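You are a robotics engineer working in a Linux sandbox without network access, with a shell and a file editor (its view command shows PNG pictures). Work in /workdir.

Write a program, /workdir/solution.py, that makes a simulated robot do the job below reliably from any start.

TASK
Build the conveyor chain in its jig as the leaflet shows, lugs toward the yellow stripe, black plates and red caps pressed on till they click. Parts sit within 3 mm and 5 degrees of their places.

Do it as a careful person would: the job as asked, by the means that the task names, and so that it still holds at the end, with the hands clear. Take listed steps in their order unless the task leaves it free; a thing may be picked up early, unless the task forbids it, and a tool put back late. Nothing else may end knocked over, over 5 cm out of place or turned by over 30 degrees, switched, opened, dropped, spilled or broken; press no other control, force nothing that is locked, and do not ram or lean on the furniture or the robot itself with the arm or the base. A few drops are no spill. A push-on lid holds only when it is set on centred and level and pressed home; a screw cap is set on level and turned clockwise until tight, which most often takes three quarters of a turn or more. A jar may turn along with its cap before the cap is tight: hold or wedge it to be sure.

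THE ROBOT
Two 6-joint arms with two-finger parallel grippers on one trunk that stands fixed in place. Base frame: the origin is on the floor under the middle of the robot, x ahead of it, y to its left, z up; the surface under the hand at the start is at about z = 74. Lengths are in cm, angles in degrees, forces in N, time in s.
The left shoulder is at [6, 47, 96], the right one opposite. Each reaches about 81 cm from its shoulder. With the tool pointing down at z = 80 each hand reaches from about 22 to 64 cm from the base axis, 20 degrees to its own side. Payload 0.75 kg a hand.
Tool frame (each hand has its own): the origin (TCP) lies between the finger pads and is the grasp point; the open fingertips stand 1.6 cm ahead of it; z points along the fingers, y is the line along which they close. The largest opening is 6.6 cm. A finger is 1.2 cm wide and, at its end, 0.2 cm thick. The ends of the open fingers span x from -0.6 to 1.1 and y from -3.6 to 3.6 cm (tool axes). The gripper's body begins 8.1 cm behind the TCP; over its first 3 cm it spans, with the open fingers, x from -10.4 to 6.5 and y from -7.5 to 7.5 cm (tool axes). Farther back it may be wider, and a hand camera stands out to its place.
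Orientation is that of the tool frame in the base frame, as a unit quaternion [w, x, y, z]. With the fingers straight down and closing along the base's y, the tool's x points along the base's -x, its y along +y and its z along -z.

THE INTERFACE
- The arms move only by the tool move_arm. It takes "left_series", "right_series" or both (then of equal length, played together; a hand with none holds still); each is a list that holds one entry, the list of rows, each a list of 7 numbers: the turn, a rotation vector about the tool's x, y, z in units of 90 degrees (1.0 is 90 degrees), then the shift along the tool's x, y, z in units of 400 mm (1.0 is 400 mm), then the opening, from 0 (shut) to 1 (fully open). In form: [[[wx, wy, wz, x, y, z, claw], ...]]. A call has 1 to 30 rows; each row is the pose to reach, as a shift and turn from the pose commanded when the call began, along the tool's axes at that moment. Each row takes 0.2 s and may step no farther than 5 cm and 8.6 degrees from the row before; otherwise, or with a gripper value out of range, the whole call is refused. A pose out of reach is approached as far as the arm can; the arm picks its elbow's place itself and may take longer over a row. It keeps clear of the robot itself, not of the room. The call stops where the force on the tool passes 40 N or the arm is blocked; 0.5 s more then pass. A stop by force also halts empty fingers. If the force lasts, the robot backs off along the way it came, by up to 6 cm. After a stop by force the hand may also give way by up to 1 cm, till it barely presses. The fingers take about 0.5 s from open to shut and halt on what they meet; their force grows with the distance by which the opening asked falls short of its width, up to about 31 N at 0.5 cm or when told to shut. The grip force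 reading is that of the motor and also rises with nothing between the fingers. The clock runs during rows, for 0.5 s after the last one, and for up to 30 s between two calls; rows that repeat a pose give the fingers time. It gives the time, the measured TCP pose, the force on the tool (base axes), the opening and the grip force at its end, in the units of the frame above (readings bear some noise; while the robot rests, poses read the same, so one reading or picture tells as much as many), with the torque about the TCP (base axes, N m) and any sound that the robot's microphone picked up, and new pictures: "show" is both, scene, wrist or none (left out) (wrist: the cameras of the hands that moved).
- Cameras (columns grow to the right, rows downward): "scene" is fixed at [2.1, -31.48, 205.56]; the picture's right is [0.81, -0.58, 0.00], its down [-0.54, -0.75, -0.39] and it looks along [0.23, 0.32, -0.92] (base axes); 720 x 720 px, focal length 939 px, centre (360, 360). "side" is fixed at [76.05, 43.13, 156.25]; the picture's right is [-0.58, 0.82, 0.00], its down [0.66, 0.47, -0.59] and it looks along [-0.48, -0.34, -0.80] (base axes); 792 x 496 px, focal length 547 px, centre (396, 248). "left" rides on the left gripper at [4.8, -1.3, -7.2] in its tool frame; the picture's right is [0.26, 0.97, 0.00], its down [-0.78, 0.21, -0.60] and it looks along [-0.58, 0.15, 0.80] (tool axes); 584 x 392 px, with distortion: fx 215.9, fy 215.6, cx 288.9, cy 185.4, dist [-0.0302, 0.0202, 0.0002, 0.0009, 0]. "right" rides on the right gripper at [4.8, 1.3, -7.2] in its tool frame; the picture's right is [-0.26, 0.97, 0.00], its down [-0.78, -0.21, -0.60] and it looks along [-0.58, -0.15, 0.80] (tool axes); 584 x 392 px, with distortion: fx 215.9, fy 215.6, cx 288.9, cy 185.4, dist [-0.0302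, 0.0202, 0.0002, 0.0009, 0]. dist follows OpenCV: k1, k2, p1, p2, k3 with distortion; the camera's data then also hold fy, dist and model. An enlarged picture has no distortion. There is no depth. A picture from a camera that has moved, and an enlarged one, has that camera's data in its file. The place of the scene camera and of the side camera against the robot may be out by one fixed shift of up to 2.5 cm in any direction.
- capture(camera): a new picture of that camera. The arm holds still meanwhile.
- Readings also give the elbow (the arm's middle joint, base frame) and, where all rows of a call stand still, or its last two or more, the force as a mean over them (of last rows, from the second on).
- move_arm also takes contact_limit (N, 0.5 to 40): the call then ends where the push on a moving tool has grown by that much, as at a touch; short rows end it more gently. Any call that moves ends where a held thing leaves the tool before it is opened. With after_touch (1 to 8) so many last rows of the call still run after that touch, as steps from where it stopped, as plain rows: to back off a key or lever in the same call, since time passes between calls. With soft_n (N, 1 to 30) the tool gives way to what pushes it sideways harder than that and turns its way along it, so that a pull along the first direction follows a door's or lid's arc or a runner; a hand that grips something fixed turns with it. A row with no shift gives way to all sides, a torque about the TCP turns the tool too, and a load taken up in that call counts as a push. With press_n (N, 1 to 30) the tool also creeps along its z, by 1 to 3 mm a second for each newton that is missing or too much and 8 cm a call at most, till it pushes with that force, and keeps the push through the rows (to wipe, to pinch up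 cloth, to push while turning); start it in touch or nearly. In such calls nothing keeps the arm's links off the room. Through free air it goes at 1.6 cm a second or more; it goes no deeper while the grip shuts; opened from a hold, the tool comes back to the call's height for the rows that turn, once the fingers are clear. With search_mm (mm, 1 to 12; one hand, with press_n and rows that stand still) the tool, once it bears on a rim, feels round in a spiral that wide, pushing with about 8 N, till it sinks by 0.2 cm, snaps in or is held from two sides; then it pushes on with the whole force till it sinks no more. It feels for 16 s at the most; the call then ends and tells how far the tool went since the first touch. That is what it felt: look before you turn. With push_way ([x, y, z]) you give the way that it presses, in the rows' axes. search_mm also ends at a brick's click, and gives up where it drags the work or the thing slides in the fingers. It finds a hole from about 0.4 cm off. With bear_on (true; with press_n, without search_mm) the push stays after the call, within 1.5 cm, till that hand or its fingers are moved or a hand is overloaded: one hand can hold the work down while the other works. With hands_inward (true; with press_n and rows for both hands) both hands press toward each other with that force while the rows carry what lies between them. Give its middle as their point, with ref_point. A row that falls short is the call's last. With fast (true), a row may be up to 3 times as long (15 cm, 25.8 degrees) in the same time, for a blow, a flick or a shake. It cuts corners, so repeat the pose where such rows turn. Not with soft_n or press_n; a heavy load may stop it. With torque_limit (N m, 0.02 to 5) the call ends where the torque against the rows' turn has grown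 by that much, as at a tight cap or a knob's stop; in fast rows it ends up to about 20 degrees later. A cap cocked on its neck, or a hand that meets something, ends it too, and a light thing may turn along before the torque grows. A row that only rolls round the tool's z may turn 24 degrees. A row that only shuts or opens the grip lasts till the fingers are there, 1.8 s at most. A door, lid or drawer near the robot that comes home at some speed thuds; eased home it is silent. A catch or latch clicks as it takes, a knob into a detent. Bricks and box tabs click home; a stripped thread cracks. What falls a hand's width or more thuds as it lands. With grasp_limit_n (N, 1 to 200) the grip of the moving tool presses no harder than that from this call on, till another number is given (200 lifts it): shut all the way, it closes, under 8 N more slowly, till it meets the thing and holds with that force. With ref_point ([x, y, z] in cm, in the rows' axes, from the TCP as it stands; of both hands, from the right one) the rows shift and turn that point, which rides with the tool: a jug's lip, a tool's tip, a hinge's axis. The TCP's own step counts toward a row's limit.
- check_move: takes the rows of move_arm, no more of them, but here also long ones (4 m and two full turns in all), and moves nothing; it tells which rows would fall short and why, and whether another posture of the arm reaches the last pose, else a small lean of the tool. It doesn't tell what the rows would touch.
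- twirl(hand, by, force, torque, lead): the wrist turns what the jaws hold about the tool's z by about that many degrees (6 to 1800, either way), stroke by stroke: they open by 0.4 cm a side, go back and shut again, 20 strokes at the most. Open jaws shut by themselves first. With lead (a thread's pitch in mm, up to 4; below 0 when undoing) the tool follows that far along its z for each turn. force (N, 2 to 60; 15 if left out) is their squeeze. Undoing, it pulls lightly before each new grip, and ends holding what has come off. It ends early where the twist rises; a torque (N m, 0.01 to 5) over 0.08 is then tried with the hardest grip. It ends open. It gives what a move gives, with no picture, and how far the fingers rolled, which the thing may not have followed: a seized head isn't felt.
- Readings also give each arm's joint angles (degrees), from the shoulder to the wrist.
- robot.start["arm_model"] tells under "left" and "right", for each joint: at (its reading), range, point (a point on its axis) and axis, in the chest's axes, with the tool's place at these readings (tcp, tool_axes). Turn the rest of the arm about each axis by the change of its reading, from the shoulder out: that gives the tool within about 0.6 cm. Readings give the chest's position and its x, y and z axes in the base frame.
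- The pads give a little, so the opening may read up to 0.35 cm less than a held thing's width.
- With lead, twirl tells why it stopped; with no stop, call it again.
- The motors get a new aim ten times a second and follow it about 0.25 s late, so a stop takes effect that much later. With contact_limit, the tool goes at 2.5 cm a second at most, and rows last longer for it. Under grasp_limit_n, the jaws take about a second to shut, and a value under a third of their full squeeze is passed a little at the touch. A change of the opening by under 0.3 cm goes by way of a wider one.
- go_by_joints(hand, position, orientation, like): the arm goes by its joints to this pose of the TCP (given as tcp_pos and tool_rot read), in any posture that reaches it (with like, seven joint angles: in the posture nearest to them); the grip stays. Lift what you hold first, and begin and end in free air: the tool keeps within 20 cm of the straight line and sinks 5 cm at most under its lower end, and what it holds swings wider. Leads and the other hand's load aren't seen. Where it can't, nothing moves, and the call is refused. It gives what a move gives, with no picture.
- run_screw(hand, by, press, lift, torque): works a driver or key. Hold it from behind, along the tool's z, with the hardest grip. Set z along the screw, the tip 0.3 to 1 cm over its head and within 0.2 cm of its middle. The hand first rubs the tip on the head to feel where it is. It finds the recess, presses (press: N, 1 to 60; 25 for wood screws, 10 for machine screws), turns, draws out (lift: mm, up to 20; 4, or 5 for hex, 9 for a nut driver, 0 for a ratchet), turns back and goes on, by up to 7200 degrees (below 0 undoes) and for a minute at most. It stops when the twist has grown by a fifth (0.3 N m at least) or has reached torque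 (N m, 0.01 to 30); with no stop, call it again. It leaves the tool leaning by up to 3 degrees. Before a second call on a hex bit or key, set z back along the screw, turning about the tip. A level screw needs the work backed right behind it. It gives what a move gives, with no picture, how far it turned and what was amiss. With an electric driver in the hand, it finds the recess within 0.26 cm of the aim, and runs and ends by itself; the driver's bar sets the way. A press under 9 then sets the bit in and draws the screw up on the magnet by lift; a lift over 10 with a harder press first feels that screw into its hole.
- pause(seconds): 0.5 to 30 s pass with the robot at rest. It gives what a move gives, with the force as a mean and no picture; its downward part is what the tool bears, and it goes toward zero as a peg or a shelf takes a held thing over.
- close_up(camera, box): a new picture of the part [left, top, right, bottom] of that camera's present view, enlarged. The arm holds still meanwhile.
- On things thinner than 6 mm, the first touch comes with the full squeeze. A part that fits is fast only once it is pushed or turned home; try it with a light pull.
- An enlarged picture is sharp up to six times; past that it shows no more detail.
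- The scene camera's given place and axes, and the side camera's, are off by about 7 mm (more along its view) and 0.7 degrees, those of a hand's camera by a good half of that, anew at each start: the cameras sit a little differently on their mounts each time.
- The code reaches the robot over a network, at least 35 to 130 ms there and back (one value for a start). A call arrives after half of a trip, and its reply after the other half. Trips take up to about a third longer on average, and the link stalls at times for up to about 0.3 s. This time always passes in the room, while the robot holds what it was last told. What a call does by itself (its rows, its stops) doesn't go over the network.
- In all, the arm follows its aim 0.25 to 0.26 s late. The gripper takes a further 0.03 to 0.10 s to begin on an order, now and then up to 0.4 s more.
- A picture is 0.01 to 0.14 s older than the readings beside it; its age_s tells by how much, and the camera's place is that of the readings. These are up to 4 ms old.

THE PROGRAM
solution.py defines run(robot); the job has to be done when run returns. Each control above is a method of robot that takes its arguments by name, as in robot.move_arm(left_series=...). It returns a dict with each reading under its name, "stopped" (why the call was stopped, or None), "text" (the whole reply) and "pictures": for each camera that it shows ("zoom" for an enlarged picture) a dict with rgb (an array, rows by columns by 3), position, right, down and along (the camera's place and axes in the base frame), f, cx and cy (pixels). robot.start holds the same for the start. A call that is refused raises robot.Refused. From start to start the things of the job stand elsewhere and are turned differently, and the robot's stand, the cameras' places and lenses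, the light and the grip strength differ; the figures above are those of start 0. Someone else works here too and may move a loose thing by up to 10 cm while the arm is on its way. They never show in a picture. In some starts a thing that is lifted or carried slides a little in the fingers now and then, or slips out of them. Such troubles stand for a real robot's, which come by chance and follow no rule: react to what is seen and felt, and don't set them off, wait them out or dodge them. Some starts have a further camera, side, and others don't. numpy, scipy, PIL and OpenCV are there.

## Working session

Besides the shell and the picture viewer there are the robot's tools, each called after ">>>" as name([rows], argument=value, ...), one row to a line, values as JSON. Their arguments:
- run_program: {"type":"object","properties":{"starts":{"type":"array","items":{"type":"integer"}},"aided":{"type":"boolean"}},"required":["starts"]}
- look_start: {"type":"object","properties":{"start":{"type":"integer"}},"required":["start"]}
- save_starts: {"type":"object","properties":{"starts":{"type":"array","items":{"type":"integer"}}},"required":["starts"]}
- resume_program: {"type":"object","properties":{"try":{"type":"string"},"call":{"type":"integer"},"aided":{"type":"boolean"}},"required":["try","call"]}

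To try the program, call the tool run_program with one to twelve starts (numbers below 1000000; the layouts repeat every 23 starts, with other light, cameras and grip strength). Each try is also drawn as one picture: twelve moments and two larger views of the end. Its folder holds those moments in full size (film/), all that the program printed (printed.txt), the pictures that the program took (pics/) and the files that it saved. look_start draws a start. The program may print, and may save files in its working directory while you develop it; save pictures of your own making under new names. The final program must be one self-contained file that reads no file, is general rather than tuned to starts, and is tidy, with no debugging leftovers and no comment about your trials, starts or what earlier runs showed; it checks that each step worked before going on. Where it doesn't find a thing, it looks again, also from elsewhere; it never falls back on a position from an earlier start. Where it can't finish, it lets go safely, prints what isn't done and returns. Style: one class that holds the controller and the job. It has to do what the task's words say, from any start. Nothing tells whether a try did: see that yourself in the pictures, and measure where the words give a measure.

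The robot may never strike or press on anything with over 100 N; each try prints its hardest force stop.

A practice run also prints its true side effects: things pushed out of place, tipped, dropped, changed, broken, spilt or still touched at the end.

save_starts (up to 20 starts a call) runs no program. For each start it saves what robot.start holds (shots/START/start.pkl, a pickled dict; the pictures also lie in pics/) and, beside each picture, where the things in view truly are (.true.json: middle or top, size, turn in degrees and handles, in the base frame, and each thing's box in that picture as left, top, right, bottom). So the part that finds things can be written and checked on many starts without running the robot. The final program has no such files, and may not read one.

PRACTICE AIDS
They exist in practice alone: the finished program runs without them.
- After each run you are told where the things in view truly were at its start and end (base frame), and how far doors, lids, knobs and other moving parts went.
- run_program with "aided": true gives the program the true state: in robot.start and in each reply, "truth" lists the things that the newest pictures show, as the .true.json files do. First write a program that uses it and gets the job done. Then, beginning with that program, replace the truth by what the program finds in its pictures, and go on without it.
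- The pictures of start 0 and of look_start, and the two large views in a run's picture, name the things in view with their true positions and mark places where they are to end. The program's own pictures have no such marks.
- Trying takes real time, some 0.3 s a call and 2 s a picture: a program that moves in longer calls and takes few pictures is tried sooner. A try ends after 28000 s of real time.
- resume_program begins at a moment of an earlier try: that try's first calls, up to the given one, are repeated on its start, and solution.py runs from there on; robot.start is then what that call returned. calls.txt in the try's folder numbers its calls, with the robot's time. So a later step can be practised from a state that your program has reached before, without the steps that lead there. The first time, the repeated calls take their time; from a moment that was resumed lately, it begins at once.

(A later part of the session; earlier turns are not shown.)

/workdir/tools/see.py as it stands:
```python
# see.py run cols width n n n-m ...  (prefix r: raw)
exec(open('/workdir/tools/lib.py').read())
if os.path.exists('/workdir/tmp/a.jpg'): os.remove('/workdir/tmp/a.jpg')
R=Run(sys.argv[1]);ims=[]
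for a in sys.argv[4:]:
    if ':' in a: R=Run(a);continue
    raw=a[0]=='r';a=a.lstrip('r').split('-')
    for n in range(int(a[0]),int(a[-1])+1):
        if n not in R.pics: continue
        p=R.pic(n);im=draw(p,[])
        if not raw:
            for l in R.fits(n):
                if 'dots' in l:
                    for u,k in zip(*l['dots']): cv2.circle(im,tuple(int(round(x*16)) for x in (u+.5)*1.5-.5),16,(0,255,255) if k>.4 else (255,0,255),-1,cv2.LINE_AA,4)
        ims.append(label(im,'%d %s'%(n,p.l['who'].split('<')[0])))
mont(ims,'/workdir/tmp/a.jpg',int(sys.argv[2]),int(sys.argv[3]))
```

>>> run_program(starts=[9,10,11,12,13,14,15,16,17,18,19,24], aided=true)

```text
start 9: the program ran to its end; ended at 285 s after 267 calls; force stops 0; side effects: none; picture: runs/020_start9/film.png
truly, at the start (base frame, cm): pin link middle [21.0, 23.7, 76.1], turned 110.0 degrees; lug plate middle [37.2, -19.3, 76.4], turned -90.0 degrees; pin link middle [48.0, 27.8, 76.1], turned -128.0 degrees; lug plate middle [47.5, -2.8, 75.0], turned -14.0 degrees; bush link middle [27.7, 45.9, 75.2], turned -131.0 degrees; bush link middle [27.5, 24.2, 75.2], turned -71.0 degrees; bush link middle [20.5, 38.0, 75.2], turned -72.0 degrees; white chain roller middle [26.3, 3.7, 74.8], turned -109.0 degrees; white chain roller middle [46.2, 6.4, 74.8], turned 8.0 degrees; white chain roller middle [26.6, -33.4, 74.8], turned 9.0 degrees; white chain roller middle [48.8, 16.5, 74.8], turned 18.0 degrees; white chain roller middle [27.2, 10.9, 74.8], turned -121.0 degrees; white chain roller middle [36.1, -32.3, 74.8], turned 179.0 degrees; red pin cap middle [21.9, -19.8, 74.6], turned 177.0 degrees; red pin cap middle [44.7, -10.9, 74.6], turned -132.0 degrees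; red pin cap middle [42.3, -28.8, 74.6], turned 1.0 degrees
truly, at the end (base frame, cm): pin link middle [42.2, 2.6, 77.4], turned -9.0 degrees; lug plate middle [37.2, -19.3, 76.4], turned -90.0 degrees; pin link middle [37.2, 14.7, 77.7], turned -90.0 degrees; lug plate middle [47.5, -2.8, 75.0], turned -14.0 degrees; bush link middle [27.7, 45.9, 75.2], turned -131.0 degrees; bush link middle [27.5, 24.2, 75.2], turned -71.0 degrees; bush link middle [20.5, 38.0, 75.2], turned -72.0 degrees; white chain roller middle [26.3, 3.7, 74.8], turned -109.0 degrees; white chain roller middle [46.2, 6.4, 74.8], turned 8.0 degrees; white chain roller middle [26.6, -33.4, 74.8], turned 9.0 degrees; white chain roller middle [48.8, 16.5, 74.8], turned 18.0 degrees; white chain roller middle [27.2, 10.9, 74.8], turned -121.0 degrees; white chain roller middle [36.1, -32.3, 74.8], turned 179.0 degrees; red pin cap middle [21.9, -19.8, 74.6], turned 177.0 degrees; red pin cap middle [44.7, -10.9, 74.6], turned -132.0 degrees; red pin cap middle [42.3, -28.8, 74.6], turned 1.0 degrees
Not done: the pin link at joints [3, 4] and all steps after it.
built 1 calls 267 sim 285 real 447 cpu 66

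start 10: the program ran to its end; ended at 1207 s after 859 calls; force stops 0; side effects: none; picture: runs/020_start10/film.png
truly, at the start (base frame, cm): pin link middle [58.3, 30.5, 76.1], turned 169.0 degrees; lug plate middle [39.8, -17.4, 76.4], turned -89.0 degrees; pin link middle [42.0, 2.0, 76.1], turned 87.0 degrees; lug plate middle [52.6, -17.3, 75.4], turned 179.0 degrees; bush link middle [36.8, 52.1, 75.2], turned -83.0 degrees; bush link middle [37.4, 32.7, 75.2], turned -99.0 degrees; bush link middle [30.3, 35.2, 75.2], turned -104.0 degrees; white chain roller middle [31.3, 7.0, 74.8], turned 157.0 degrees; white chain roller middle [40.6, -30.0, 74.8], turned -48.0 degrees; white chain roller middle [39.2, 15.6, 74.8], turned -98.0 degrees; white chain roller middle [39.3, 24.1, 74.8], turned -6.0 degrees; white chain roller middle [60.5, 23.2, 74.8], turned -74.0 degrees; white chain roller middle [56.2, 7.0, 74.8], turned 115.0 degrees; red pin cap middle [30.0, 16.6, 74.6], turned -48.0 degrees; red pin cap middle [40.1, 19.9, 74.6], turned 100.0 degrees; red pin cap middle [41.3, 10.2, 74.6], turned -178.0 degrees
truly, at the end (base frame, cm): pin link middle [47.2, 19.7, 77.7], turned 90.0 degrees; lug plate middle [47.7, 19.7, 79.4], turned -90.0 degrees; pin link middle [47.2, 9.6, 77.7], turned 90.0 degrees; lug plate middle [47.7, 9.6, 79.4], turned -90.0 degrees; bush link middle [47.2, 24.8, 77.2], turned -90.0 degrees; bush link middle [47.2, 14.7, 77.2], turned 90.0 degrees; bush link middle [47.2, 4.5, 77.2], turned 90.0 degrees; white chain roller middle [47.2, 17.2, 77.2], turned 167.0 degrees; white chain roller middle [47.2, 2.0, 77.2], turned 174.0 degrees; white chain roller middle [47.3, 22.3, 77.2],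 turned -86.0 degrees; white chain roller middle [47.2, 27.4, 77.2], turned 126.0 degrees; white chain roller middle [47.2, 12.1, 77.2], turned -83.0 degrees; white chain roller middle [47.1, 7.0, 77.2], turned 120.0 degrees; red pin cap middle [47.2, 17.2, 79.5], turned -150.0 degrees; red pin cap middle [47.2, 22.3, 79.5], turned -28.0 degrees; red pin cap middle [47.2, 12.1, 79.5], turned -166.0 degrees
built 20 calls 859 sim 1207 real 1744 cpu 147

start 11: the program ran to its end; ended at 1676 s after 1126 calls; force stops 0; side effects: none; picture: runs/020_start11/film.png
truly, at the start (base frame, cm): pin link middle [53.4, 23.5, 76.1], turned 34.0 degrees; lug plate middle [51.7, -24.3, 76.4], turned -97.0 degrees; pin link middle [36.0, -18.2, 76.1], turned -37.0 degrees; lug plate middle [64.2, -25.9, 75.4], turned -27.0 degrees; bush link middle [31.6, 47.3, 75.2], turned -101.0 degrees; bush link middle [31.5, 23.3, 75.2], turned -104.0 degrees; bush link middle [24.1, 39.3, 75.2], turned -82.0 degrees; white chain roller middle [32.2, -25.9, 74.8], turned -145.0 degrees; white chain roller middle [51.2, -15.1, 74.8], turned -121.0 degrees; white chain roller middle [25.8, 2.6, 74.8], turned 166.0 degrees; white chain roller middle [31.8, -4.0, 74.8], turned 89.0 degrees; white chain roller middle [32.8, -33.4, 74.8], turned 12.0 degrees; white chain roller middle [27.2, 8.5, 74.8], turned -127.0 degrees; red pin cap middle [51.4, 1.4, 74.6], turned 24.0 degrees; red pin cap middle [56.8, -7.0, 74.6], turned 62.0 degrees; red pin cap middle [46.4, -38.5, 74.6], turned 0.0 degrees
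truly, at the end (base frame, cm): pin link middle [42.2, 9.7, 77.7], turned 90.0 degrees; lug plate middle [42.7, 9.7, 79.4], turned -90.0 degrees; pin link middle [42.2, -0.4, 77.7], turned 91.0 degrees; lug plate middle [42.7, -0.4, 79.4], turned -90.0 degrees; bush link middle [42.2, -5.5, 77.2], turned 90.0 degrees; bush link middle [42.2, 4.6, 77.2], turned -90.0 degrees; bush link middle [42.2, 14.8, 77.2], turned 90.0 degrees; white chain roller middle [42.2, -3.0, 77.2], turned 74.0 degrees; white chain roller middle [42.2, 2.1, 77.2], turned -133.0 degrees; white chain roller middle [42.2, 12.3, 77.2], turned -105.0 degrees; white chain roller middle [42.2, 7.1, 77.2], turned 119.0 degrees; white chain roller middle [42.2, -8.1, 77.2], turned 176.0 degrees; white chain roller middle [42.2, 17.3, 77.2], turned 60.0 degrees; red pin cap middle [42.2, 12.3, 79.5], turned 114.0 degrees; red pin cap middle [42.2, 7.2, 79.5], turned 66.0 degrees; red pin cap middle [42.2, -3.0, 79.5], turned -91.0 degrees
built 20 calls 1126 sim 1676 real 2391 cpu 159

start 12: the program ran to its end; ended at 1197 s after 776 calls; force stops 0; side effects: none; picture: runs/020_start12/film.png
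truly, at the start (base frame, cm): pin link middle [24.8, 37.4, 76.1], turned -19.0 degrees; lug plate middle [40.2, -13.1, 75.2], turned 22.0 degrees; pin link middle [29.4, -5.0, 76.1], turned -30.0 degrees; lug plate middle [49.7, -19.4, 76.4], turned -93.0 degrees; bush link middle [34.3, 51.3, 75.2], turned -98.0 degrees; bush link middle [31.8, 29.1, 75.2], turned -76.0 degrees; bush link middle [25.8, 46.1, 75.2], turned -105.0 degrees; white chain roller middle [53.5, 6.8, 74.8], turned -52.0 degrees; white chain roller middle [49.7, 15.1, 74.8], turned -108.0 degrees; white chain roller middle [30.9, 4.8, 74.8], turned -42.0 degrees; white chain roller middle [66.2, -14.2, 74.8], turned 23.0 degrees; white chain roller middle [32.9, 13.8, 74.8], turned -22.0 degrees; white chain roller middle [33.0, -16.6, 74.8], turned 5.0 degrees; red pin cap middle [29.3, -30.1, 74.6], turned 166.0 degrees; red pin cap middle [41.8, -31.3, 74.6], turned -169.0 degrees; red pin cap middle [48.3, 1.1, 74.6], turned -104.0 degrees
truly, at the end (base frame, cm): pin link middle [42.2, 4.6, 77.7], turned 90.0 degrees; lug plate middle [42.7, 14.7, 79.4], turned -90.0 degrees; pin link middle [42.2, 14.7, 77.7], turned 90.0 degrees; lug plate middle [42.7, 4.6, 79.4], turned -90.0 degrees; bush link middle [42.2, 19.8, 77.2], turned -90.0 degrees; bush link middle [42.2, -0.5, 77.2], turned 90.0 degrees; bush link middle [42.2, 9.6, 77.2], turned 90.0 degrees; white chain roller middle [42.2, 7.1, 77.2], turned -24.0 degrees; white chain roller middle [42.2, 17.3, 77.2], turned -154.0 degrees; white chain roller middle [42.2, 12.2, 77.2], turned -30.0 degrees; white chain roller middle [42.2, -3.1, 77.2], turned 75.0 degrees; white chain roller middle [42.2, 22.4, 77.2], turned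 -30.0 degrees; white chain roller middle [42.2, 2.0, 77.2], turned -85.0 degrees; red pin cap middle [42.2, 7.1, 79.5], turned -64.0 degrees; red pin cap middle [42.2, 2.0, 79.5], turned -33.0 degrees; red pin cap middle [42.2, 17.3, 79.5], turned -52.0 degrees
built 20 calls 776 sim 1197 real 1721 cpu 190

start 13: the program ran to its end; ended at 1253 s after 872 calls; force stops 0; side effects: none; picture: runs/020_start13/film.png
truly, at the start (base frame, cm): pin link middle [59.9, 21.5, 76.1], turned -172.0 degrees; lug plate middle [48.1, -25.1, 76.4], turned -84.0 degrees; pin link middle [35.3, -15.3, 76.1], turned 103.0 degrees; lug plate middle [55.6, -24.4, 76.4], turned -87.0 degrees; bush link middle [36.4, 40.4, 75.2], turned -97.0 degrees; bush link middle [41.8, 22.4, 75.2], turned -130.0 degrees; bush link middle [31.5, 33.9, 75.2], turned -82.0 degrees; white chain roller middle [28.0, -6.1, 74.8], turned 149.0 degrees; white chain roller middle [58.2, -6.1, 74.8], turned -126.0 degrees; white chain roller middle [35.6, 2.2, 74.8], turned 107.0 degrees; white chain roller middle [64.0, -10.9, 74.8], turned 167.0 degrees; white chain roller middle [32.1, 11.1, 74.8], turned -104.0 degrees; white chain roller middle [53.9, 11.6, 74.8], turned 108.0 degrees; red pin cap middle [33.1, -24.9, 74.6], turned 89.0 degrees; red pin cap middle [53.6, -11.8, 74.6], turned -79.0 degrees; red pin cap middle [55.5, 5.5, 74.6], turned -98.0 degrees
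truly, at the end (base frame, cm): pin link middle [47.2, 9.7, 77.7], turned -90.0 degrees; lug plate middle [47.7, 9.7, 79.4], turned -90.0 degrees; pin link middle [47.2, -0.4, 77.7], turned -90.0 degrees; lug plate middle [47.7, -0.4, 79.4], turned -90.0 degrees; bush link middle [47.2, 14.8, 77.2], turned 90.0 degrees; bush link middle [47.2, -5.5, 77.2], turned 90.0 degrees; bush link middle [47.2, 4.6, 77.2], turned 89.0 degrees; white chain roller middle [47.2, 2.1, 77.2], turned -143.0 degrees; white chain roller middle [47.2, -3.0, 77.2], turned -135.0 degrees; white chain roller middle [47.2, 12.3, 77.2], turned 116.0 degrees; white chain roller middle [47.2, -8.1, 77.2], turned -120.0 degrees; white chain roller middle [47.2, 17.3, 77.2], turned 65.0 degrees; white chain roller middle [47.2, 7.1, 77.2], turned 95.0 degrees; red pin cap middle [47.2, 2.1, 79.5], turned -141.0 degrees; red pin cap middle [47.2, 7.2, 79.5], turned -111.0 degrees; red pin cap middle [47.2, 12.3, 79.5], turned -167.0 degrees
built 20 calls 872 sim 1253 real 1888 cpu 168

start 14: the program ran to its end; ended at 1319 s after 892 calls; force stops 0; side effects: none; picture: runs/020_start14/film.png
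truly, at the start (base frame, cm): pin link middle [38.2, 20.7, 76.1], turned 38.0 degrees; lug plate middle [44.5, -20.5, 75.4], turned -62.0 degrees; pin link middle [59.8, 6.6, 76.1], turned -125.0 degrees; lug plate middle [55.0, -23.3, 76.4], turned -103.0 degrees; bush link middle [38.6, 42.2, 75.2], turned -104.0 degrees; bush link middle [38.5, 30.7, 75.2], turned -103.0 degrees; bush link middle [30.4, 35.3, 75.2], turned -62.0 degrees; white chain roller middle [30.2, 3.7, 74.8], turned -25.0 degrees; white chain roller middle [29.7, 23.3, 74.8], turned 11.0 degrees; white chain roller middle [32.6, -14.5, 74.8], turned 160.0 degrees; white chain roller middle [59.6, -10.1, 74.8], turned 82.0 degrees; white chain roller middle [37.2, 0.2, 74.8], turned 58.0 degrees; white chain roller middle [30.1, -28.7, 74.8], turned -129.0 degrees; red pin cap middle [60.3, -1.5, 74.6], turned 41.0 degrees; red pin cap middle [40.0, -5.2, 74.6], turned 65.0 degrees; red pin cap middle [51.8, -13.6, 74.6], turned 114.0 degrees
truly, at the end (base frame, cm): pin link middle [47.2, 9.7, 77.7], turned -90.0 degrees; lug plate middle [47.7, 9.7, 79.4], turned -90.0 degrees; pin link middle [47.2, -0.4, 77.7], turned -90.0 degrees; lug plate middle [47.7, -0.4, 79.4], turned -90.0 degrees; bush link middle [47.2, 14.8, 77.2], turned 90.0 degrees; bush link middle [47.2, 4.7, 77.2], turned 90.0 degrees; bush link middle [47.2, -5.5, 77.2], turned 90.0 degrees; white chain roller middle [47.2, 12.2, 77.2], turned 69.0 degrees; white chain roller middle [47.2, 17.3, 77.2], turned -109.0 degrees; white chain roller middle [47.1, 2.1, 77.2], turned 55.0 degrees; white chain roller middle [47.2, -8.1, 77.2], turned 56.0 degrees; white chain roller middle [47.2, 7.2, 77.2], turned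 67.0 degrees; white chain roller middle [47.2, -3.0, 77.2], turned 90.0 degrees; red pin cap middle [47.2, -3.0, 79.5], turned 135.0 degrees; red pin cap middle [47.2, 12.3, 79.5], turned 124.0 degrees; red pin cap middle [47.2, 7.2, 79.5], turned 89.0 degrees
built 20 calls 892 sim 1319 real 1982 cpu 203

start 15: the program ran to its end; ended at 1181 s after 793 calls; force stops 0; side effects: none; picture: runs/020_start15/film.png
truly, at the start (base frame, cm): pin link middle [62.8, 44.2, 76.1], turned 95.0 degrees; lug plate middle [44.6, -21.7, 75.2], turned -107.0 degrees; pin link middle [60.6, 4.1, 76.1], turned -73.0 degrees; lug plate middle [49.2, -36.0, 75.2], turned 56.0 degrees; bush link middle [40.7, 45.2, 75.2], turned -105.0 degrees; bush link middle [36.5, 35.8, 75.2], turned -112.0 degrees; bush link middle [30.3, 31.0, 75.2], turned -76.0 degrees; white chain roller middle [32.8, 6.2, 74.8], turned 3.0 degrees; white chain roller middle [30.2, 10.9, 74.8], turned 87.0 degrees; white chain roller middle [33.3, -33.3, 74.8], turned -54.0 degrees; white chain roller middle [54.6, 16.6, 74.8], turned 50.0 degrees; white chain roller middle [38.0, 8.5, 74.8], turned 152.0 degrees; white chain roller middle [34.7, 18.8, 74.8], turned -81.0 degrees; red pin cap middle [40.1, 2.2, 74.6], turned 95.0 degrees; red pin cap middle [60.7, -7.4, 74.6], turned 57.0 degrees; red pin cap middle [33.1, -8.2, 74.6], turned 123.0 degrees
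truly, at the end (base frame, cm): pin link middle [47.2, 9.8, 77.7], turned 90.0 degrees; lug plate middle [47.7, 9.8, 79.4], turned -90.0 degrees; pin link middle [47.2, -0.4, 77.7], turned 90.0 degrees; lug plate middle [47.7, -0.4, 79.4], turned -90.0 degrees; bush link middle [47.2, 14.8, 77.2], turned 90.0 degrees; bush link middle [47.2, 4.7, 77.2], turned 90.0 degrees; bush link middle [47.2, -5.5, 77.2], turned 90.0 degrees; white chain roller middle [47.2, -2.9, 77.2], turned 4.0 degrees; white chain roller middle [47.1, 12.3, 77.2], turned -58.0 degrees; white chain roller middle [47.2, -8.0, 77.2], turned 159.0 degrees; white chain roller middle [47.1, 7.2, 77.2], turned -15.0 degrees; white chain roller middle [47.1, 2.1, 77.2], turned 67.0 degrees; white chain roller middle [47.2, 17.4, 77.2], turned 54.0 degrees; red pin cap middle [47.2, 12.3, 79.5], turned 95.0 degrees; red pin cap middle [47.2, -3.0, 79.5], turned 26.0 degrees; red pin cap middle [47.2, 7.2, 79.5], turned -157.0 degrees
built 20 calls 793 sim 1180 real 1747 cpu 174

start 16: the program ran to its end; ended at 1134 s after 760 calls; force stops 0; side effects: none; picture: runs/020_start16/film.png
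truly, at the start (base frame, cm): pin link middle [27.7, 5.6, 76.1], turned -32.0 degrees; lug plate middle [43.6, -18.5, 75.4], turned -5.0 degrees; pin link middle [50.8, 20.6, 76.1], turned 84.0 degrees; lug plate middle [54.7, -16.0, 76.4], turned -83.0 degrees; bush link middle [32.3, 52.1, 75.2], turned -82.0 degrees; bush link middle [24.9, 24.1, 75.2], turned -117.0 degrees; bush link middle [30.8, 36.4, 75.2], turned -88.0 degrees; white chain roller middle [34.7, 15.4, 74.8], turned 141.0 degrees; white chain roller middle [35.8, -17.7, 74.8], turned -29.0 degrees; white chain roller middle [48.6, 4.6, 74.8], turned -91.0 degrees; white chain roller middle [31.9, 27.4, 74.8], turned 140.0 degrees; white chain roller middle [43.9, -31.1, 74.8], turned 70.0 degrees; white chain roller middle [33.9, -32.7, 74.8], turned 0.0 degrees; red pin cap middle [30.9, -7.3, 74.6], turned 140.0 degrees; red pin cap middle [30.7, -1.3, 74.6], turned -96.0 degrees; red pin cap middle [48.6, 13.4, 74.6], turned -10.0 degrees
truly, at the end (base frame, cm): pin link middle [42.2, 4.6, 77.7], turned 90.0 degrees; lug plate middle [42.7, 14.7, 79.4], turned -90.0 degrees; pin link middle [42.2, 14.8, 77.7], turned -90.0 degrees; lug plate middle [42.7, 4.6, 79.4], turned -90.0 degrees; bush link middle [42.2, 19.8, 77.2], turned -90.0 degrees; bush link middle [42.2, -0.5, 77.2], turned 90.0 degrees; bush link middle [42.2, 9.7, 77.2], turned 90.0 degrees; white chain roller middle [42.2, 17.3, 77.2], turned -87.0 degrees; white chain roller middle [42.2, 7.2, 77.2], turned 62.0 degrees; white chain roller middle [42.2, 12.1, 77.2], turned -60.0 degrees; white chain roller middle [42.2, 22.3, 77.2], turned -129.0 degrees; white chain roller middle [42.2, 2.0, 77.2], turned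 -158.0 degrees; white chain roller middle [42.2, -3.1, 77.2], turned -107.0 degrees; red pin cap middle [42.2, 7.1, 79.5], turned -174.0 degrees; red pin cap middle [42.2, 12.2, 79.5], turned -86.0 degrees; red pin cap middle [42.2, 17.3, 79.5], turned -99.0 degrees
built 20 calls 760 sim 1134 real 1668 cpu 176

start 17: the program ran to its end; ended at 853 s after 671 calls; force stops 0; side effects: none; picture: runs/020_start17/film.png
truly, at the start (base frame, cm): pin link middle [58.2, 17.9, 76.1], turned 66.0 degrees; lug plate middle [42.2, -24.9, 75.4], turned -2.0 degrees; pin link middle [29.3, 11.1, 76.1], turned 92.0 degrees; lug plate middle [64.0, -33.6, 75.0], turned 51.0 degrees; bush link middle [36.1, 46.3, 75.2], turned -85.0 degrees; bush link middle [35.8, 19.5, 75.2], turned -63.0 degrees; bush link middle [32.6, 29.8, 75.2], turned -76.0 degrees; white chain roller middle [35.5, -12.6, 74.8], turned -177.0 degrees; white chain roller middle [46.5, -37.6, 74.8], turned 8.0 degrees; white chain roller middle [41.0, -38.0, 74.8], turned 165.0 degrees; white chain roller middle [58.1, -0.5, 74.8], turned 139.0 degrees; white chain roller middle [29.4, -21.0, 74.8], turned 110.0 degrees; white chain roller middle [63.2, -10.3, 74.8], turned 21.0 degrees; red pin cap middle [40.4, 1.9, 74.6], turned -38.0 degrees; red pin cap middle [37.2, 7.0, 74.6], turned -50.0 degrees; red pin cap middle [38.2, 10.7, 74.6], turned 91.0 degrees
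truly, at the end (base frame, cm): pin link middle [47.2, -0.4, 77.7], turned 90.0 degrees; lug plate middle [42.2, -24.9, 75.4], turned -2.0 degrees; pin link middle [47.2, 9.7, 77.7], turned -90.0 degrees; lug plate middle [64.0, -33.6, 75.0], turned 51.0 degrees; bush link middle [47.2, 14.8, 77.2], turned 90.0 degrees; bush link middle [47.2, -5.5, 77.2], turned 91.0 degrees; bush link middle [47.2, 4.6, 77.2], turned 89.0 degrees; white chain roller middle [47.2, 17.4, 77.2], turned 127.0 degrees; white chain roller middle [47.2, 2.1, 77.2], turned 129.0 degrees; white chain roller middle [47.2, 7.2, 77.2], turned 119.0 degrees; white chain roller middle [47.1, -3.0, 77.2], turned 125.0 degrees; white chain roller middle [47.2, 12.3, 77.2], turned -79.0 degrees; white chain roller middle [63.2, -10.3, 74.8], turned 21.0 degrees; red pin cap middle [40.4, 1.9, 74.6], turned -38.0 degrees; red pin cap middle [37.2, 7.0, 74.6], turned -50.0 degrees; red pin cap middle [38.2, 10.7, 74.6], turned 91.0 degrees
Not done: the roller at joints [5] and all steps after it.
built 10 calls 671 sim 853 real 1316 cpu 172

start 18: the program ran to its end; ended at 1076 s after 734 calls; force stops 0; side effects: none; picture: runs/020_start18/film.png
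truly, at the start (base frame, cm): pin link middle [53.7, 16.8, 76.1], turned -67.0 degrees; lug plate middle [59.7, -21.2, 75.0], turned 82.0 degrees; pin link middle [54.5, 7.0, 76.1], turned 107.0 degrees; lug plate middle [36.3, -16.0, 75.2], turned -94.0 degrees; bush link middle [27.5, 50.1, 75.2], turned -115.0 degrees; bush link middle [25.6, 28.7, 75.2], turned -106.0 degrees; bush link middle [24.8, 39.9, 75.2], turned -59.0 degrees; white chain roller middle [28.5, 17.2, 74.8], turned 37.0 degrees; white chain roller middle [38.1, -29.1, 74.8], turned 134.0 degrees; white chain roller middle [28.0, -15.8, 74.8], turned 5.0 degrees; white chain roller middle [52.7, 26.4, 74.8], turned 92.0 degrees; white chain roller middle [35.1, 22.0, 74.8], turned -13.0 degrees; white chain roller middle [34.6, 11.8, 74.8], turned -83.0 degrees; red pin cap middle [24.4, 6.3, 74.6], turned 83.0 degrees; red pin cap middle [52.8, -8.9, 74.6], turned -63.0 degrees; red pin cap middle [48.4, -8.0, 74.6], turned -48.0 degrees
truly, at the end (base frame, cm): pin link middle [42.2, 14.8, 77.7], turned -90.0 degrees; lug plate middle [42.7, 14.7, 79.4], turned -90.0 degrees; pin link middle [42.2, 4.6, 77.7], turned 90.0 degrees; lug plate middle [42.7, 4.5, 79.4], turned -90.0 degrees; bush link middle [42.2, 19.8, 77.2], turned -90.0 degrees; bush link middle [42.2, -0.5, 77.2], turned 90.0 degrees; bush link middle [42.2, 9.7, 77.2], turned 90.0 degrees; white chain roller middle [42.2, 12.2, 77.2], turned -94.0 degrees; white chain roller middle [42.2, -3.0, 77.2], turned 22.0 degrees; white chain roller middle [42.2, 2.0, 77.2], turned -108.0 degrees; white chain roller middle [42.2, 22.4, 77.2], turned -139.0 degrees; white chain roller middle [42.2, 17.3, 77.2], turned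 -164.0 degrees; white chain roller middle [42.1, 7.1, 77.2], turned -95.0 degrees; red pin cap middle [42.2, 17.3, 79.5], turned 127.0 degrees; red pin cap middle [42.2, 2.0, 79.5], turned -95.0 degrees; red pin cap middle [42.2, 7.1, 79.5], turned -100.0 degrees
built 20 calls 734 sim 1076 real 1582 cpu 149

start 19: the program ran to its end; ended at 1187 s after 787 calls; force stops 0; side effects: none; picture: runs/020_start19/film.png
truly, at the start (base frame, cm): pin link middle [29.7, 25.8, 76.1], turned -126.0 degrees; lug plate middle [54.3, -24.2, 76.4], turned -89.0 degrees; pin link middle [33.8, -1.7, 76.1], turned 120.0 degrees; lug plate middle [61.8, -24.1, 76.4], turned -92.0 degrees; bush link middle [37.0, 41.7, 75.2], turned -94.0 degrees; bush link middle [37.0, 24.0, 75.2], turned -97.0 degrees; bush link middle [28.2, 35.3, 75.2], turned -86.0 degrees; white chain roller middle [42.3, -19.2, 74.8], turned 88.0 degrees; white chain roller middle [57.4, 10.8, 74.8], turned 105.0 degrees; white chain roller middle [27.0, -9.1, 74.8], turned -58.0 degrees; white chain roller middle [55.6, -6.4, 74.8], turned 67.0 degrees; white chain roller middle [34.7, 11.4, 74.8], turned 171.0 degrees; white chain roller middle [39.1, -31.1, 74.8], turned 46.0 degrees; red pin cap middle [29.0, 8.1, 74.6], turned -153.0 degrees; red pin cap middle [28.1, 1.3, 74.6], turned 86.0 degrees; red pin cap middle [35.8, -22.0, 74.6], turned 82.0 degrees
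truly, at the end (base frame, cm): pin link middle [47.2, 9.7, 77.7], turned 90.0 degrees; lug plate middle [54.3, -24.2, 76.4], turned -89.0 degrees; pin link middle [47.2, -0.4, 77.7], turned 90.0 degrees; lug plate middle [61.8, -24.1, 76.4], turned -92.0 degrees; bush link middle [47.2, 14.8, 77.2], turned 91.0 degrees; bush link middle [47.2, -5.5, 77.2], turned 90.0 degrees; bush link middle [47.2, 4.7, 77.2], turned 90.0 degrees; white chain roller middle [47.2, 2.2, 77.2], turned -176.0 degrees; white chain roller middle [47.2, 12.2, 77.2], turned 59.0 degrees; white chain roller middle [47.2, 7.2, 77.2], turned -30.0 degrees; white chain roller middle [47.2, -8.0, 77.2], turned 33.0 degrees; white chain roller middle [47.2, 17.3, 77.2], turned 99.0 degrees; white chain roller middle [47.2, -3.0, 77.2], turned -65.0 degrees; red pin cap middle [29.0, 8.1, 74.6], turned -153.0 degrees; red pin cap middle [28.1, 1.3, 74.6], turned 86.0 degrees; red pin cap middle [35.8, -22.0, 74.6], turned 82.0 degrees
Not done: the black plate at joints [0, 1] and all steps after it.
built 11 calls 787 sim 1186 real 2029 cpu 170

start 24: the program ran to its end; ended at 1382 s after 842 calls; force stops 0; side effects: none; picture: runs/020_start24/film.png
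truly, at the start (base frame, cm): pin link middle [54.2, 48.1, 76.1], turned 52.0 degrees; lug plate middle [56.7, -36.7, 75.0], turned -166.0 degrees; pin link middle [53.7, -7.2, 76.1], turned -32.0 degrees; lug plate middle [38.7, -13.7, 75.0], turned 146.0 degrees; bush link middle [44.4, 47.1, 75.2], turned -72.0 degrees; bush link middle [35.9, 25.3, 75.2], turned -114.0 degrees; bush link middle [36.4, 40.8, 75.2], turned -76.0 degrees; white chain roller middle [58.4, 0.6, 74.8], turned 180.0 degrees; white chain roller middle [45.6, 26.4, 74.8], turned -147.0 degrees; white chain roller middle [28.1, 15.2, 74.8], turned 102.0 degrees; white chain roller middle [37.7, -1.6, 74.8], turned 29.0 degrees; white chain roller middle [56.9, 18.4, 74.8], turned 141.0 degrees; white chain roller middle [56.3, 12.2, 74.8], turned -169.0 degrees; red pin cap middle [51.9, -15.6, 74.6], turned 143.0 degrees; red pin cap middle [47.4, -33.6, 74.6], turned -42.0 degrees; red pin cap middle [35.0, 11.2, 74.6], turned 5.0 degrees
truly, at the end (base frame, cm): pin link middle [47.2, 9.7, 77.7], turned 90.0 degrees; lug plate middle [47.7, -0.4, 79.4], turned -90.0 degrees; pin link middle [47.2, -0.4, 77.7], turned -90.0 degrees; lug plate middle [47.7, 9.7, 79.4], turned -90.0 degrees; bush link middle [47.2, 14.8, 77.2], turned 90.0 degrees; bush link middle [47.2, -5.5, 77.2], turned 90.0 degrees; bush link middle [47.2, 4.7, 77.2], turned 90.0 degrees; white chain roller middle [47.2, -8.0, 77.2], turned -168.0 degrees; white chain roller middle [47.2, 17.4, 77.2], turned 124.0 degrees; white chain roller middle [47.2, 12.3, 77.2], turned -125.0 degrees; white chain roller middle [47.2, -2.9, 77.2], turned 40.0 degrees; white chain roller middle [47.2, 7.2, 77.2], turned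 114.0 degrees; white chain roller middle [47.2, 2.2, 77.2], turned -178.0 degrees; red pin cap middle [47.2, 7.2, 79.5], turned 116.0 degrees; red pin cap middle [47.2, -3.0, 79.5], turned 111.0 degrees; red pin cap middle [47.2, 12.3, 79.5], turned -68.0 degrees
built 20 calls 842 sim 1382 real 1962 cpu 242
```

```bash
cd /workdir; mkdir -p keep; cp -r src keep/src020; ./sm 020 | sed 's/ ok / /g'
```

```text
start9: [2363242] | P1 l85 | P3 l108(11) !138:held thing left tool! seat0.13 seat0.16 l146
start10: [2363242] | P1 l92 | P3 l117 | B0 l155 | B2 l182 | B4 l215 | R0 l260 | R1 l291 | R2 l325 | R3 l364 | R4 l403 seat0.46 | R5 r452 e4 !485:R has slid in fingers! l493 | K0 l538 | K2 l565 | K4 l594(15) | L1 r624> l643 | L3 r683>(6) l704 | C1 l733 | C2 l767 | C3 l799 | C4 l825 ok
start11: [2363242] | P1 l99 e4 | P3 r148 | B0 l175 !187:B has slid in fingers! l195 e9 | B2 l276 !281:B was lost from sight! l283 l290 e13 !359:B did not go on! l367 e10 | B4 l437 !451:held thing left tool! l479 e2 | R0 l547 | R1 l581 | R2 l615 | R3 r659 | R4 r691 | R5 r722 e6 | K0 l772 | K2 l807 | K4 l849 e2 | L1 r886 | L3 r920>(9) r940 e2 | C1 l980 e5 | C2 r1031 | C3 r1063 | C4 r1095 ok
start12: [2363242] | P1 l110 | P3 l137 e7 | B0 l197 | B2 l224 | B4 l252 | R0 l292 | R1 l320 | R2 l348 | R3 l377 | R4 r414 | R5 r446 | K0 l481 | K2 l508 | K4 l535(23) | L1 r571> l590 | L3 r618 e2 | C1 l658 | C2 r688 | C3 r717 | C4 r747 ok
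start13: [2363242] | P1 l99 | P3 r124 | B0 l150 | B2 l183 e10 | B4 l262 e5 | R0 l323 | R1 l360 | R2 l390 e2 | R3 l425 | R4 r455 | R5 r492 | K0 l527 e4 | K2 l575 | K4 l607 | L1 r648> l666 | L3 r697 | C1 l734 e4 | C2 r787 | C3 r814 | C4 r844 ok
start14: [2363232] | P1 l85 | P3 l111 !121:held thing left tool! seat0.03 seat0.12 r129 l138 | B0 l179 | B2 l215 | B4 l248 | R0 l292 e5 | R1 l343 | R2 l380 | R3 r418 | R4 r451 e2 seat0.52 | R5 r487 e5 | K0 l531 e3 | K2 l571 e2 | K4 l612(8) | L1 r645>(6) l662 | L3 r692 | C1 l725 | C2 r754 | C3 r793 | C4 r847>(12) r864 ok
start15: [2363242] | P1 l91 | P3 l120>(14) r137 | B0 l163 | B2 l202 | B4 l242 | R0 l282 | R1 l311 | R2 l343 | R3 l381 | R4 r422 | R5 r452 e5 | K0 l499 | K2 l532(8) | K4 l558>(18) r575 | L1 r605>(6) l621 | L3 r651 | C1 l681 | C2 l710 | C3 r736 | C4 r763 ok
start16: [2363242] | P1 l104 | P3 l130 | B0 l158 | B2 l188 | B4 l223 | R0 l266 | R1 l294 | R2 l331 | R3 r360 | R4 r391 | R5 r419 | K0 l448 | K2 l483 | K4 l524(12) | L1 r553>(6) l572 | L3 r606 | C1 l638 | C2 l669 | C3 l700 | C4 r729 ok
start17: [2353242] | P1 l112 | P3 l146 !157:held thing left tool! l164 | B0 l190 e2 | B2 l231 | B4 l267 | R0 l309 | R1 r343> l361 | R2 r394 e2 !426:R has slid in fingers! | R3 r431 | R4 r460>(10) r476 ok
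start18: [2363242] | P1 l96 | P3 l123 | B0 l154 | B2 l182 | B4 l219 | R0 l255 | R1 l280 | R2 l310 | R3 l339 | R4 r367 | R5 r401 | K0 l427 | K2 l462 | K4 l498(13) | L1 r527>(7) l549 | L3 r584 | C1 l610 | C2 l638 | C3 r669 | C4 r700 ok
start19: [2363242] | P1 l86 l91 | P3 r120 | B0 l153 | B2 l182 | B4 l220 | R0 l259 | R1 l291 | R2 l324 | R3 r353 | R4 r389 | R5 r433 | K0 l463 !483:held thing left tool! seat0.16 {488 shows} l488 l493 e6 !539:K has slid in fingers! seat0.08 {544 shows} l544 e6 !595:jig was not made out! seat0.17 {600 shows} l600 l603 !614:held thing left tool! seat0.21 {619 shows} l619 l626(13) e9 !681:cannot reach that far! seat0.44 {686 shows} l686 e5 !727:K has slid in fingers! seat0.12 {732 shows} l732 e5 seat0.17 {786 shows}
start24: [2363242] | P1 l87 | P3 r120>(13) r137 | B0 l164 | B2 l204 | B4 l231(6) !246:jig was not made out! l254(6) !262:fingers did not get down around B! l264(6) e3 !305:B has slid in fingers! | R0 l310 | R1 l339 | R2 l369 | R3 l400 | R4 r431 | R5 l460>(10) r478 | K0 l507 | K2 l542>(14) l559 | K4 l590>(18) !594:K was lost from sight! l596>(12) l601>(8) r618 | L1 r649> l665 | L3 r695 | C1 l724 | C2 r752 | C3 r780 810:pop | C4 r813 ok
```

```bash
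cd /workdir && W=150 ./lg 020:24 796 813 "miss"; python3 tools/see.py 020:24 4 480 803-813 r842 r841 r840
```

```text
[796] fit cap watch_held<watch_seat<line_up s=0.82 n=73 (47.10 1.76 80.04 y-147.8 t0.3) <-0.1 -0.1 -0.0 | 0.00 -0.00 -0.01>
[796] fit jig locate<watch_seat<line_up s=0.71 n=734 (46.98 4.34 76.01 y-87.8 t0.0) <-0.0 0.0 -0.0 | -0.02 0.00 0.01>
[797] r land<enter<insert 9 (46.92 1.72 81.49 y-148.0 t16.6) lag [ 0.2 0.2 1. -0.4 -0.6 0.2] F [2.5, 5.0, 7.7] w 1.4
[798] fit cap watch_held<watch_seat<enter s=0.82 n=73 (47.27 1.89 79.54 y-147.8 t0.4) <-0.1 0.0 -0.0 | -0.00 -0.00 -0.01>
[798] fit jig locate<watch_seat<enter s=0.68 n=712 (47.02 4.33 76.00 y-87.8 t0.0) <0.0 0.0 0.0 | 0.02 -0.00 -0.00>
[798] MORE 0.16
[799] r move<enter<insert 1 (46.90 1.72 81.45 y-148.3 t16.5) lag [-0.1 0.5 0.9 -0.2 -0.7 -0.2] F [0.7, 1.6, 7.3] w 1.4
[800] fit cap watch_held<watch_seat<enter s=0.79 n=73 (47.23 1.87 79.46 y-147.9 t0.9) <-0.6 0.7 0.0 | -0.02 -0.01 -0.01>
[800] fit jig locate<watch_seat<enter s=0.66 n=717 (47.00 4.33 76.00 y-87.8 t0.0) <0.0 0.0 -0.0 | -0.00 -0.00 -0.00>
[800] ENTRY cap [3] 3.7 0 h=3.46 <-0.9 0.2 -0.1 | -0.08 0.13 0.66> 
[801] r move<press_home<insert 3 (46.84 1.65 80.86 y-148.5 t16.1) lag [-0.1 0.9 1.2 0.1 -0.5 -0. ] F [-1.3, -1.3, 7.7] w 1.4
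[802] fit cap watch_held<watch_seat<press_home s=0.72 n=72 (47.17 1.82 78.93 y-148.0 t1.9) <-0.5 0.5 0.0 | 0.01 0.00 0.05>
[802] fit jig locate<watch_seat<press_home s=0.68 n=658 (47.00 4.34 76.00 y-87.8 t0.0) <-0.0 0.0 -0.0 | 0.00 0.00 -0.00>
[802] PUSH 5 h=2.93 
[803] r move<press_home<insert 5 (46.86 1.65 80.85 y-148.8 t16.1) lag [-0. 1.5 1.2 0.3 0.2 -0.2] F [-4.6, -4.8, 11.6] w 1.4
[804] fit cap watch_held<watch_seat<press_home s=0.72 n=72 (47.16 1.83 78.93 y-148.1 t2.9) <-0.6 0.6 0.0 | -0.01 -0.01 0.02>
[804] fit jig locate<watch_seat<press_home s=0.68 n=658 (47.00 4.34 76.00 y-87.8 t0.0) <0.0 0.0 0.0 | -0.00 0.01 -0.00>
[804] PUSH 9 h=2.93 
[805] r move<press_home<insert 8 (46.85 1.60 80.80 y-149.3 t15.8) lag [ 0.1 2.1 1.5 0.2 0.4 -0.1] F [5.5, 6.6, 16.1] w 1.4
[806] fit cap watch_held<watch_seat<press_home s=0.76 n=72 (47.08 1.78 78.85 y-148.3 t4.7) <-0.6 1.0 0.0 | -0.04 -0.02 -0.02>
[806] fit jig locate<watch_seat<press_home s=0.68 n=664 (46.99 4.33 76.00 y-87.8 t0.0) <-0.0 0.0 0.0 | -0.01 0.00 -0.00>
[806] PUSH 13 h=2.85 
[807] REPLY None {'heard': 'snap'}
[807] r move<press_home<insert 12 (46.82 1.53 80.75 y-149.9 t15.5) lag [ 0.1 2. 1.7 0.2 0.8 -0.2] F [6.2, 5.9, 14.9] w 1.4
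[808] fit cap watch_held<watch_seat<press_home s=0.79 n=72 (47.01 1.72 78.85 y-148.5 t4.8) <0.3 -0.8 -0.0 | 0.03 0.01 0.04>
[808] fit jig locate<watch_seat<press_home s=0.69 n=671 (46.99 4.33 76.00 y-87.8 t0.0) <0.0 0.0 0.0 | -0.01 -0.01 -0.00>
[808] PUSH 17 h=2.85 click
[809] r move<leave<insert 3 (46.85 1.53 80.78 y-149.7 t15.3) lag [-0.1 -1. 0.8 -0.2 -0.8 0. ] F [-2.8, -3.8, -5.0] w 1.4
[810] REPLY None {'heard': 'pop'}
[810] r set_opening<let_go<leave 1 (46.81 1.58 80.68 y-149.8 t15.6) lag [-0.1 -0.8 0.1 -0.3 0. 0. ] F [6.1, 8.5, -0.5] w 2.3
[811] r move<leave<insert 3 (46.84 1.62 84.36 y-149.9 t15.5) lag [-0.1 -1.8 0.5 -0.1 -0.5 -0.3] F [0.7, 1.4, -3.3] w 2.3
[812] r set_opening<check_seat<fill 1 (46.82 1.73 84.67 y-149.5 t15.6) lag [-0.1 -1.8 1. -0.4 -0.9 0.2] F [7.5, 8.5, -2.6] w 6.55
[813] fit jig locate<shows<check_seat s=0.68 n=785 (47.00 4.33 76.01 y-87.8 t0.0) <0.0 -0.0 -0.0 | -0.00 -0.00 0.01>
[813] fit cap shows<check_seat<fill s=0.79 n=109 (47.06 1.78 78.81 y-87.8 t0.1) <0.1 -0.1 0.0 | -0.03 -0.01 0.01>
[813] SEATED cap [3] 0.79 109 click
[813] 
[813] PLAN cap [4] right cost 1.0 (48.61 -33.94 74.00 y-0.0 t0.0) tool (48.57 -33.75 75.85 y100.0 t8.0) w 1.5 1.6 True (47.29 -3.28 78.80 y-87.8 t0.0)
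```

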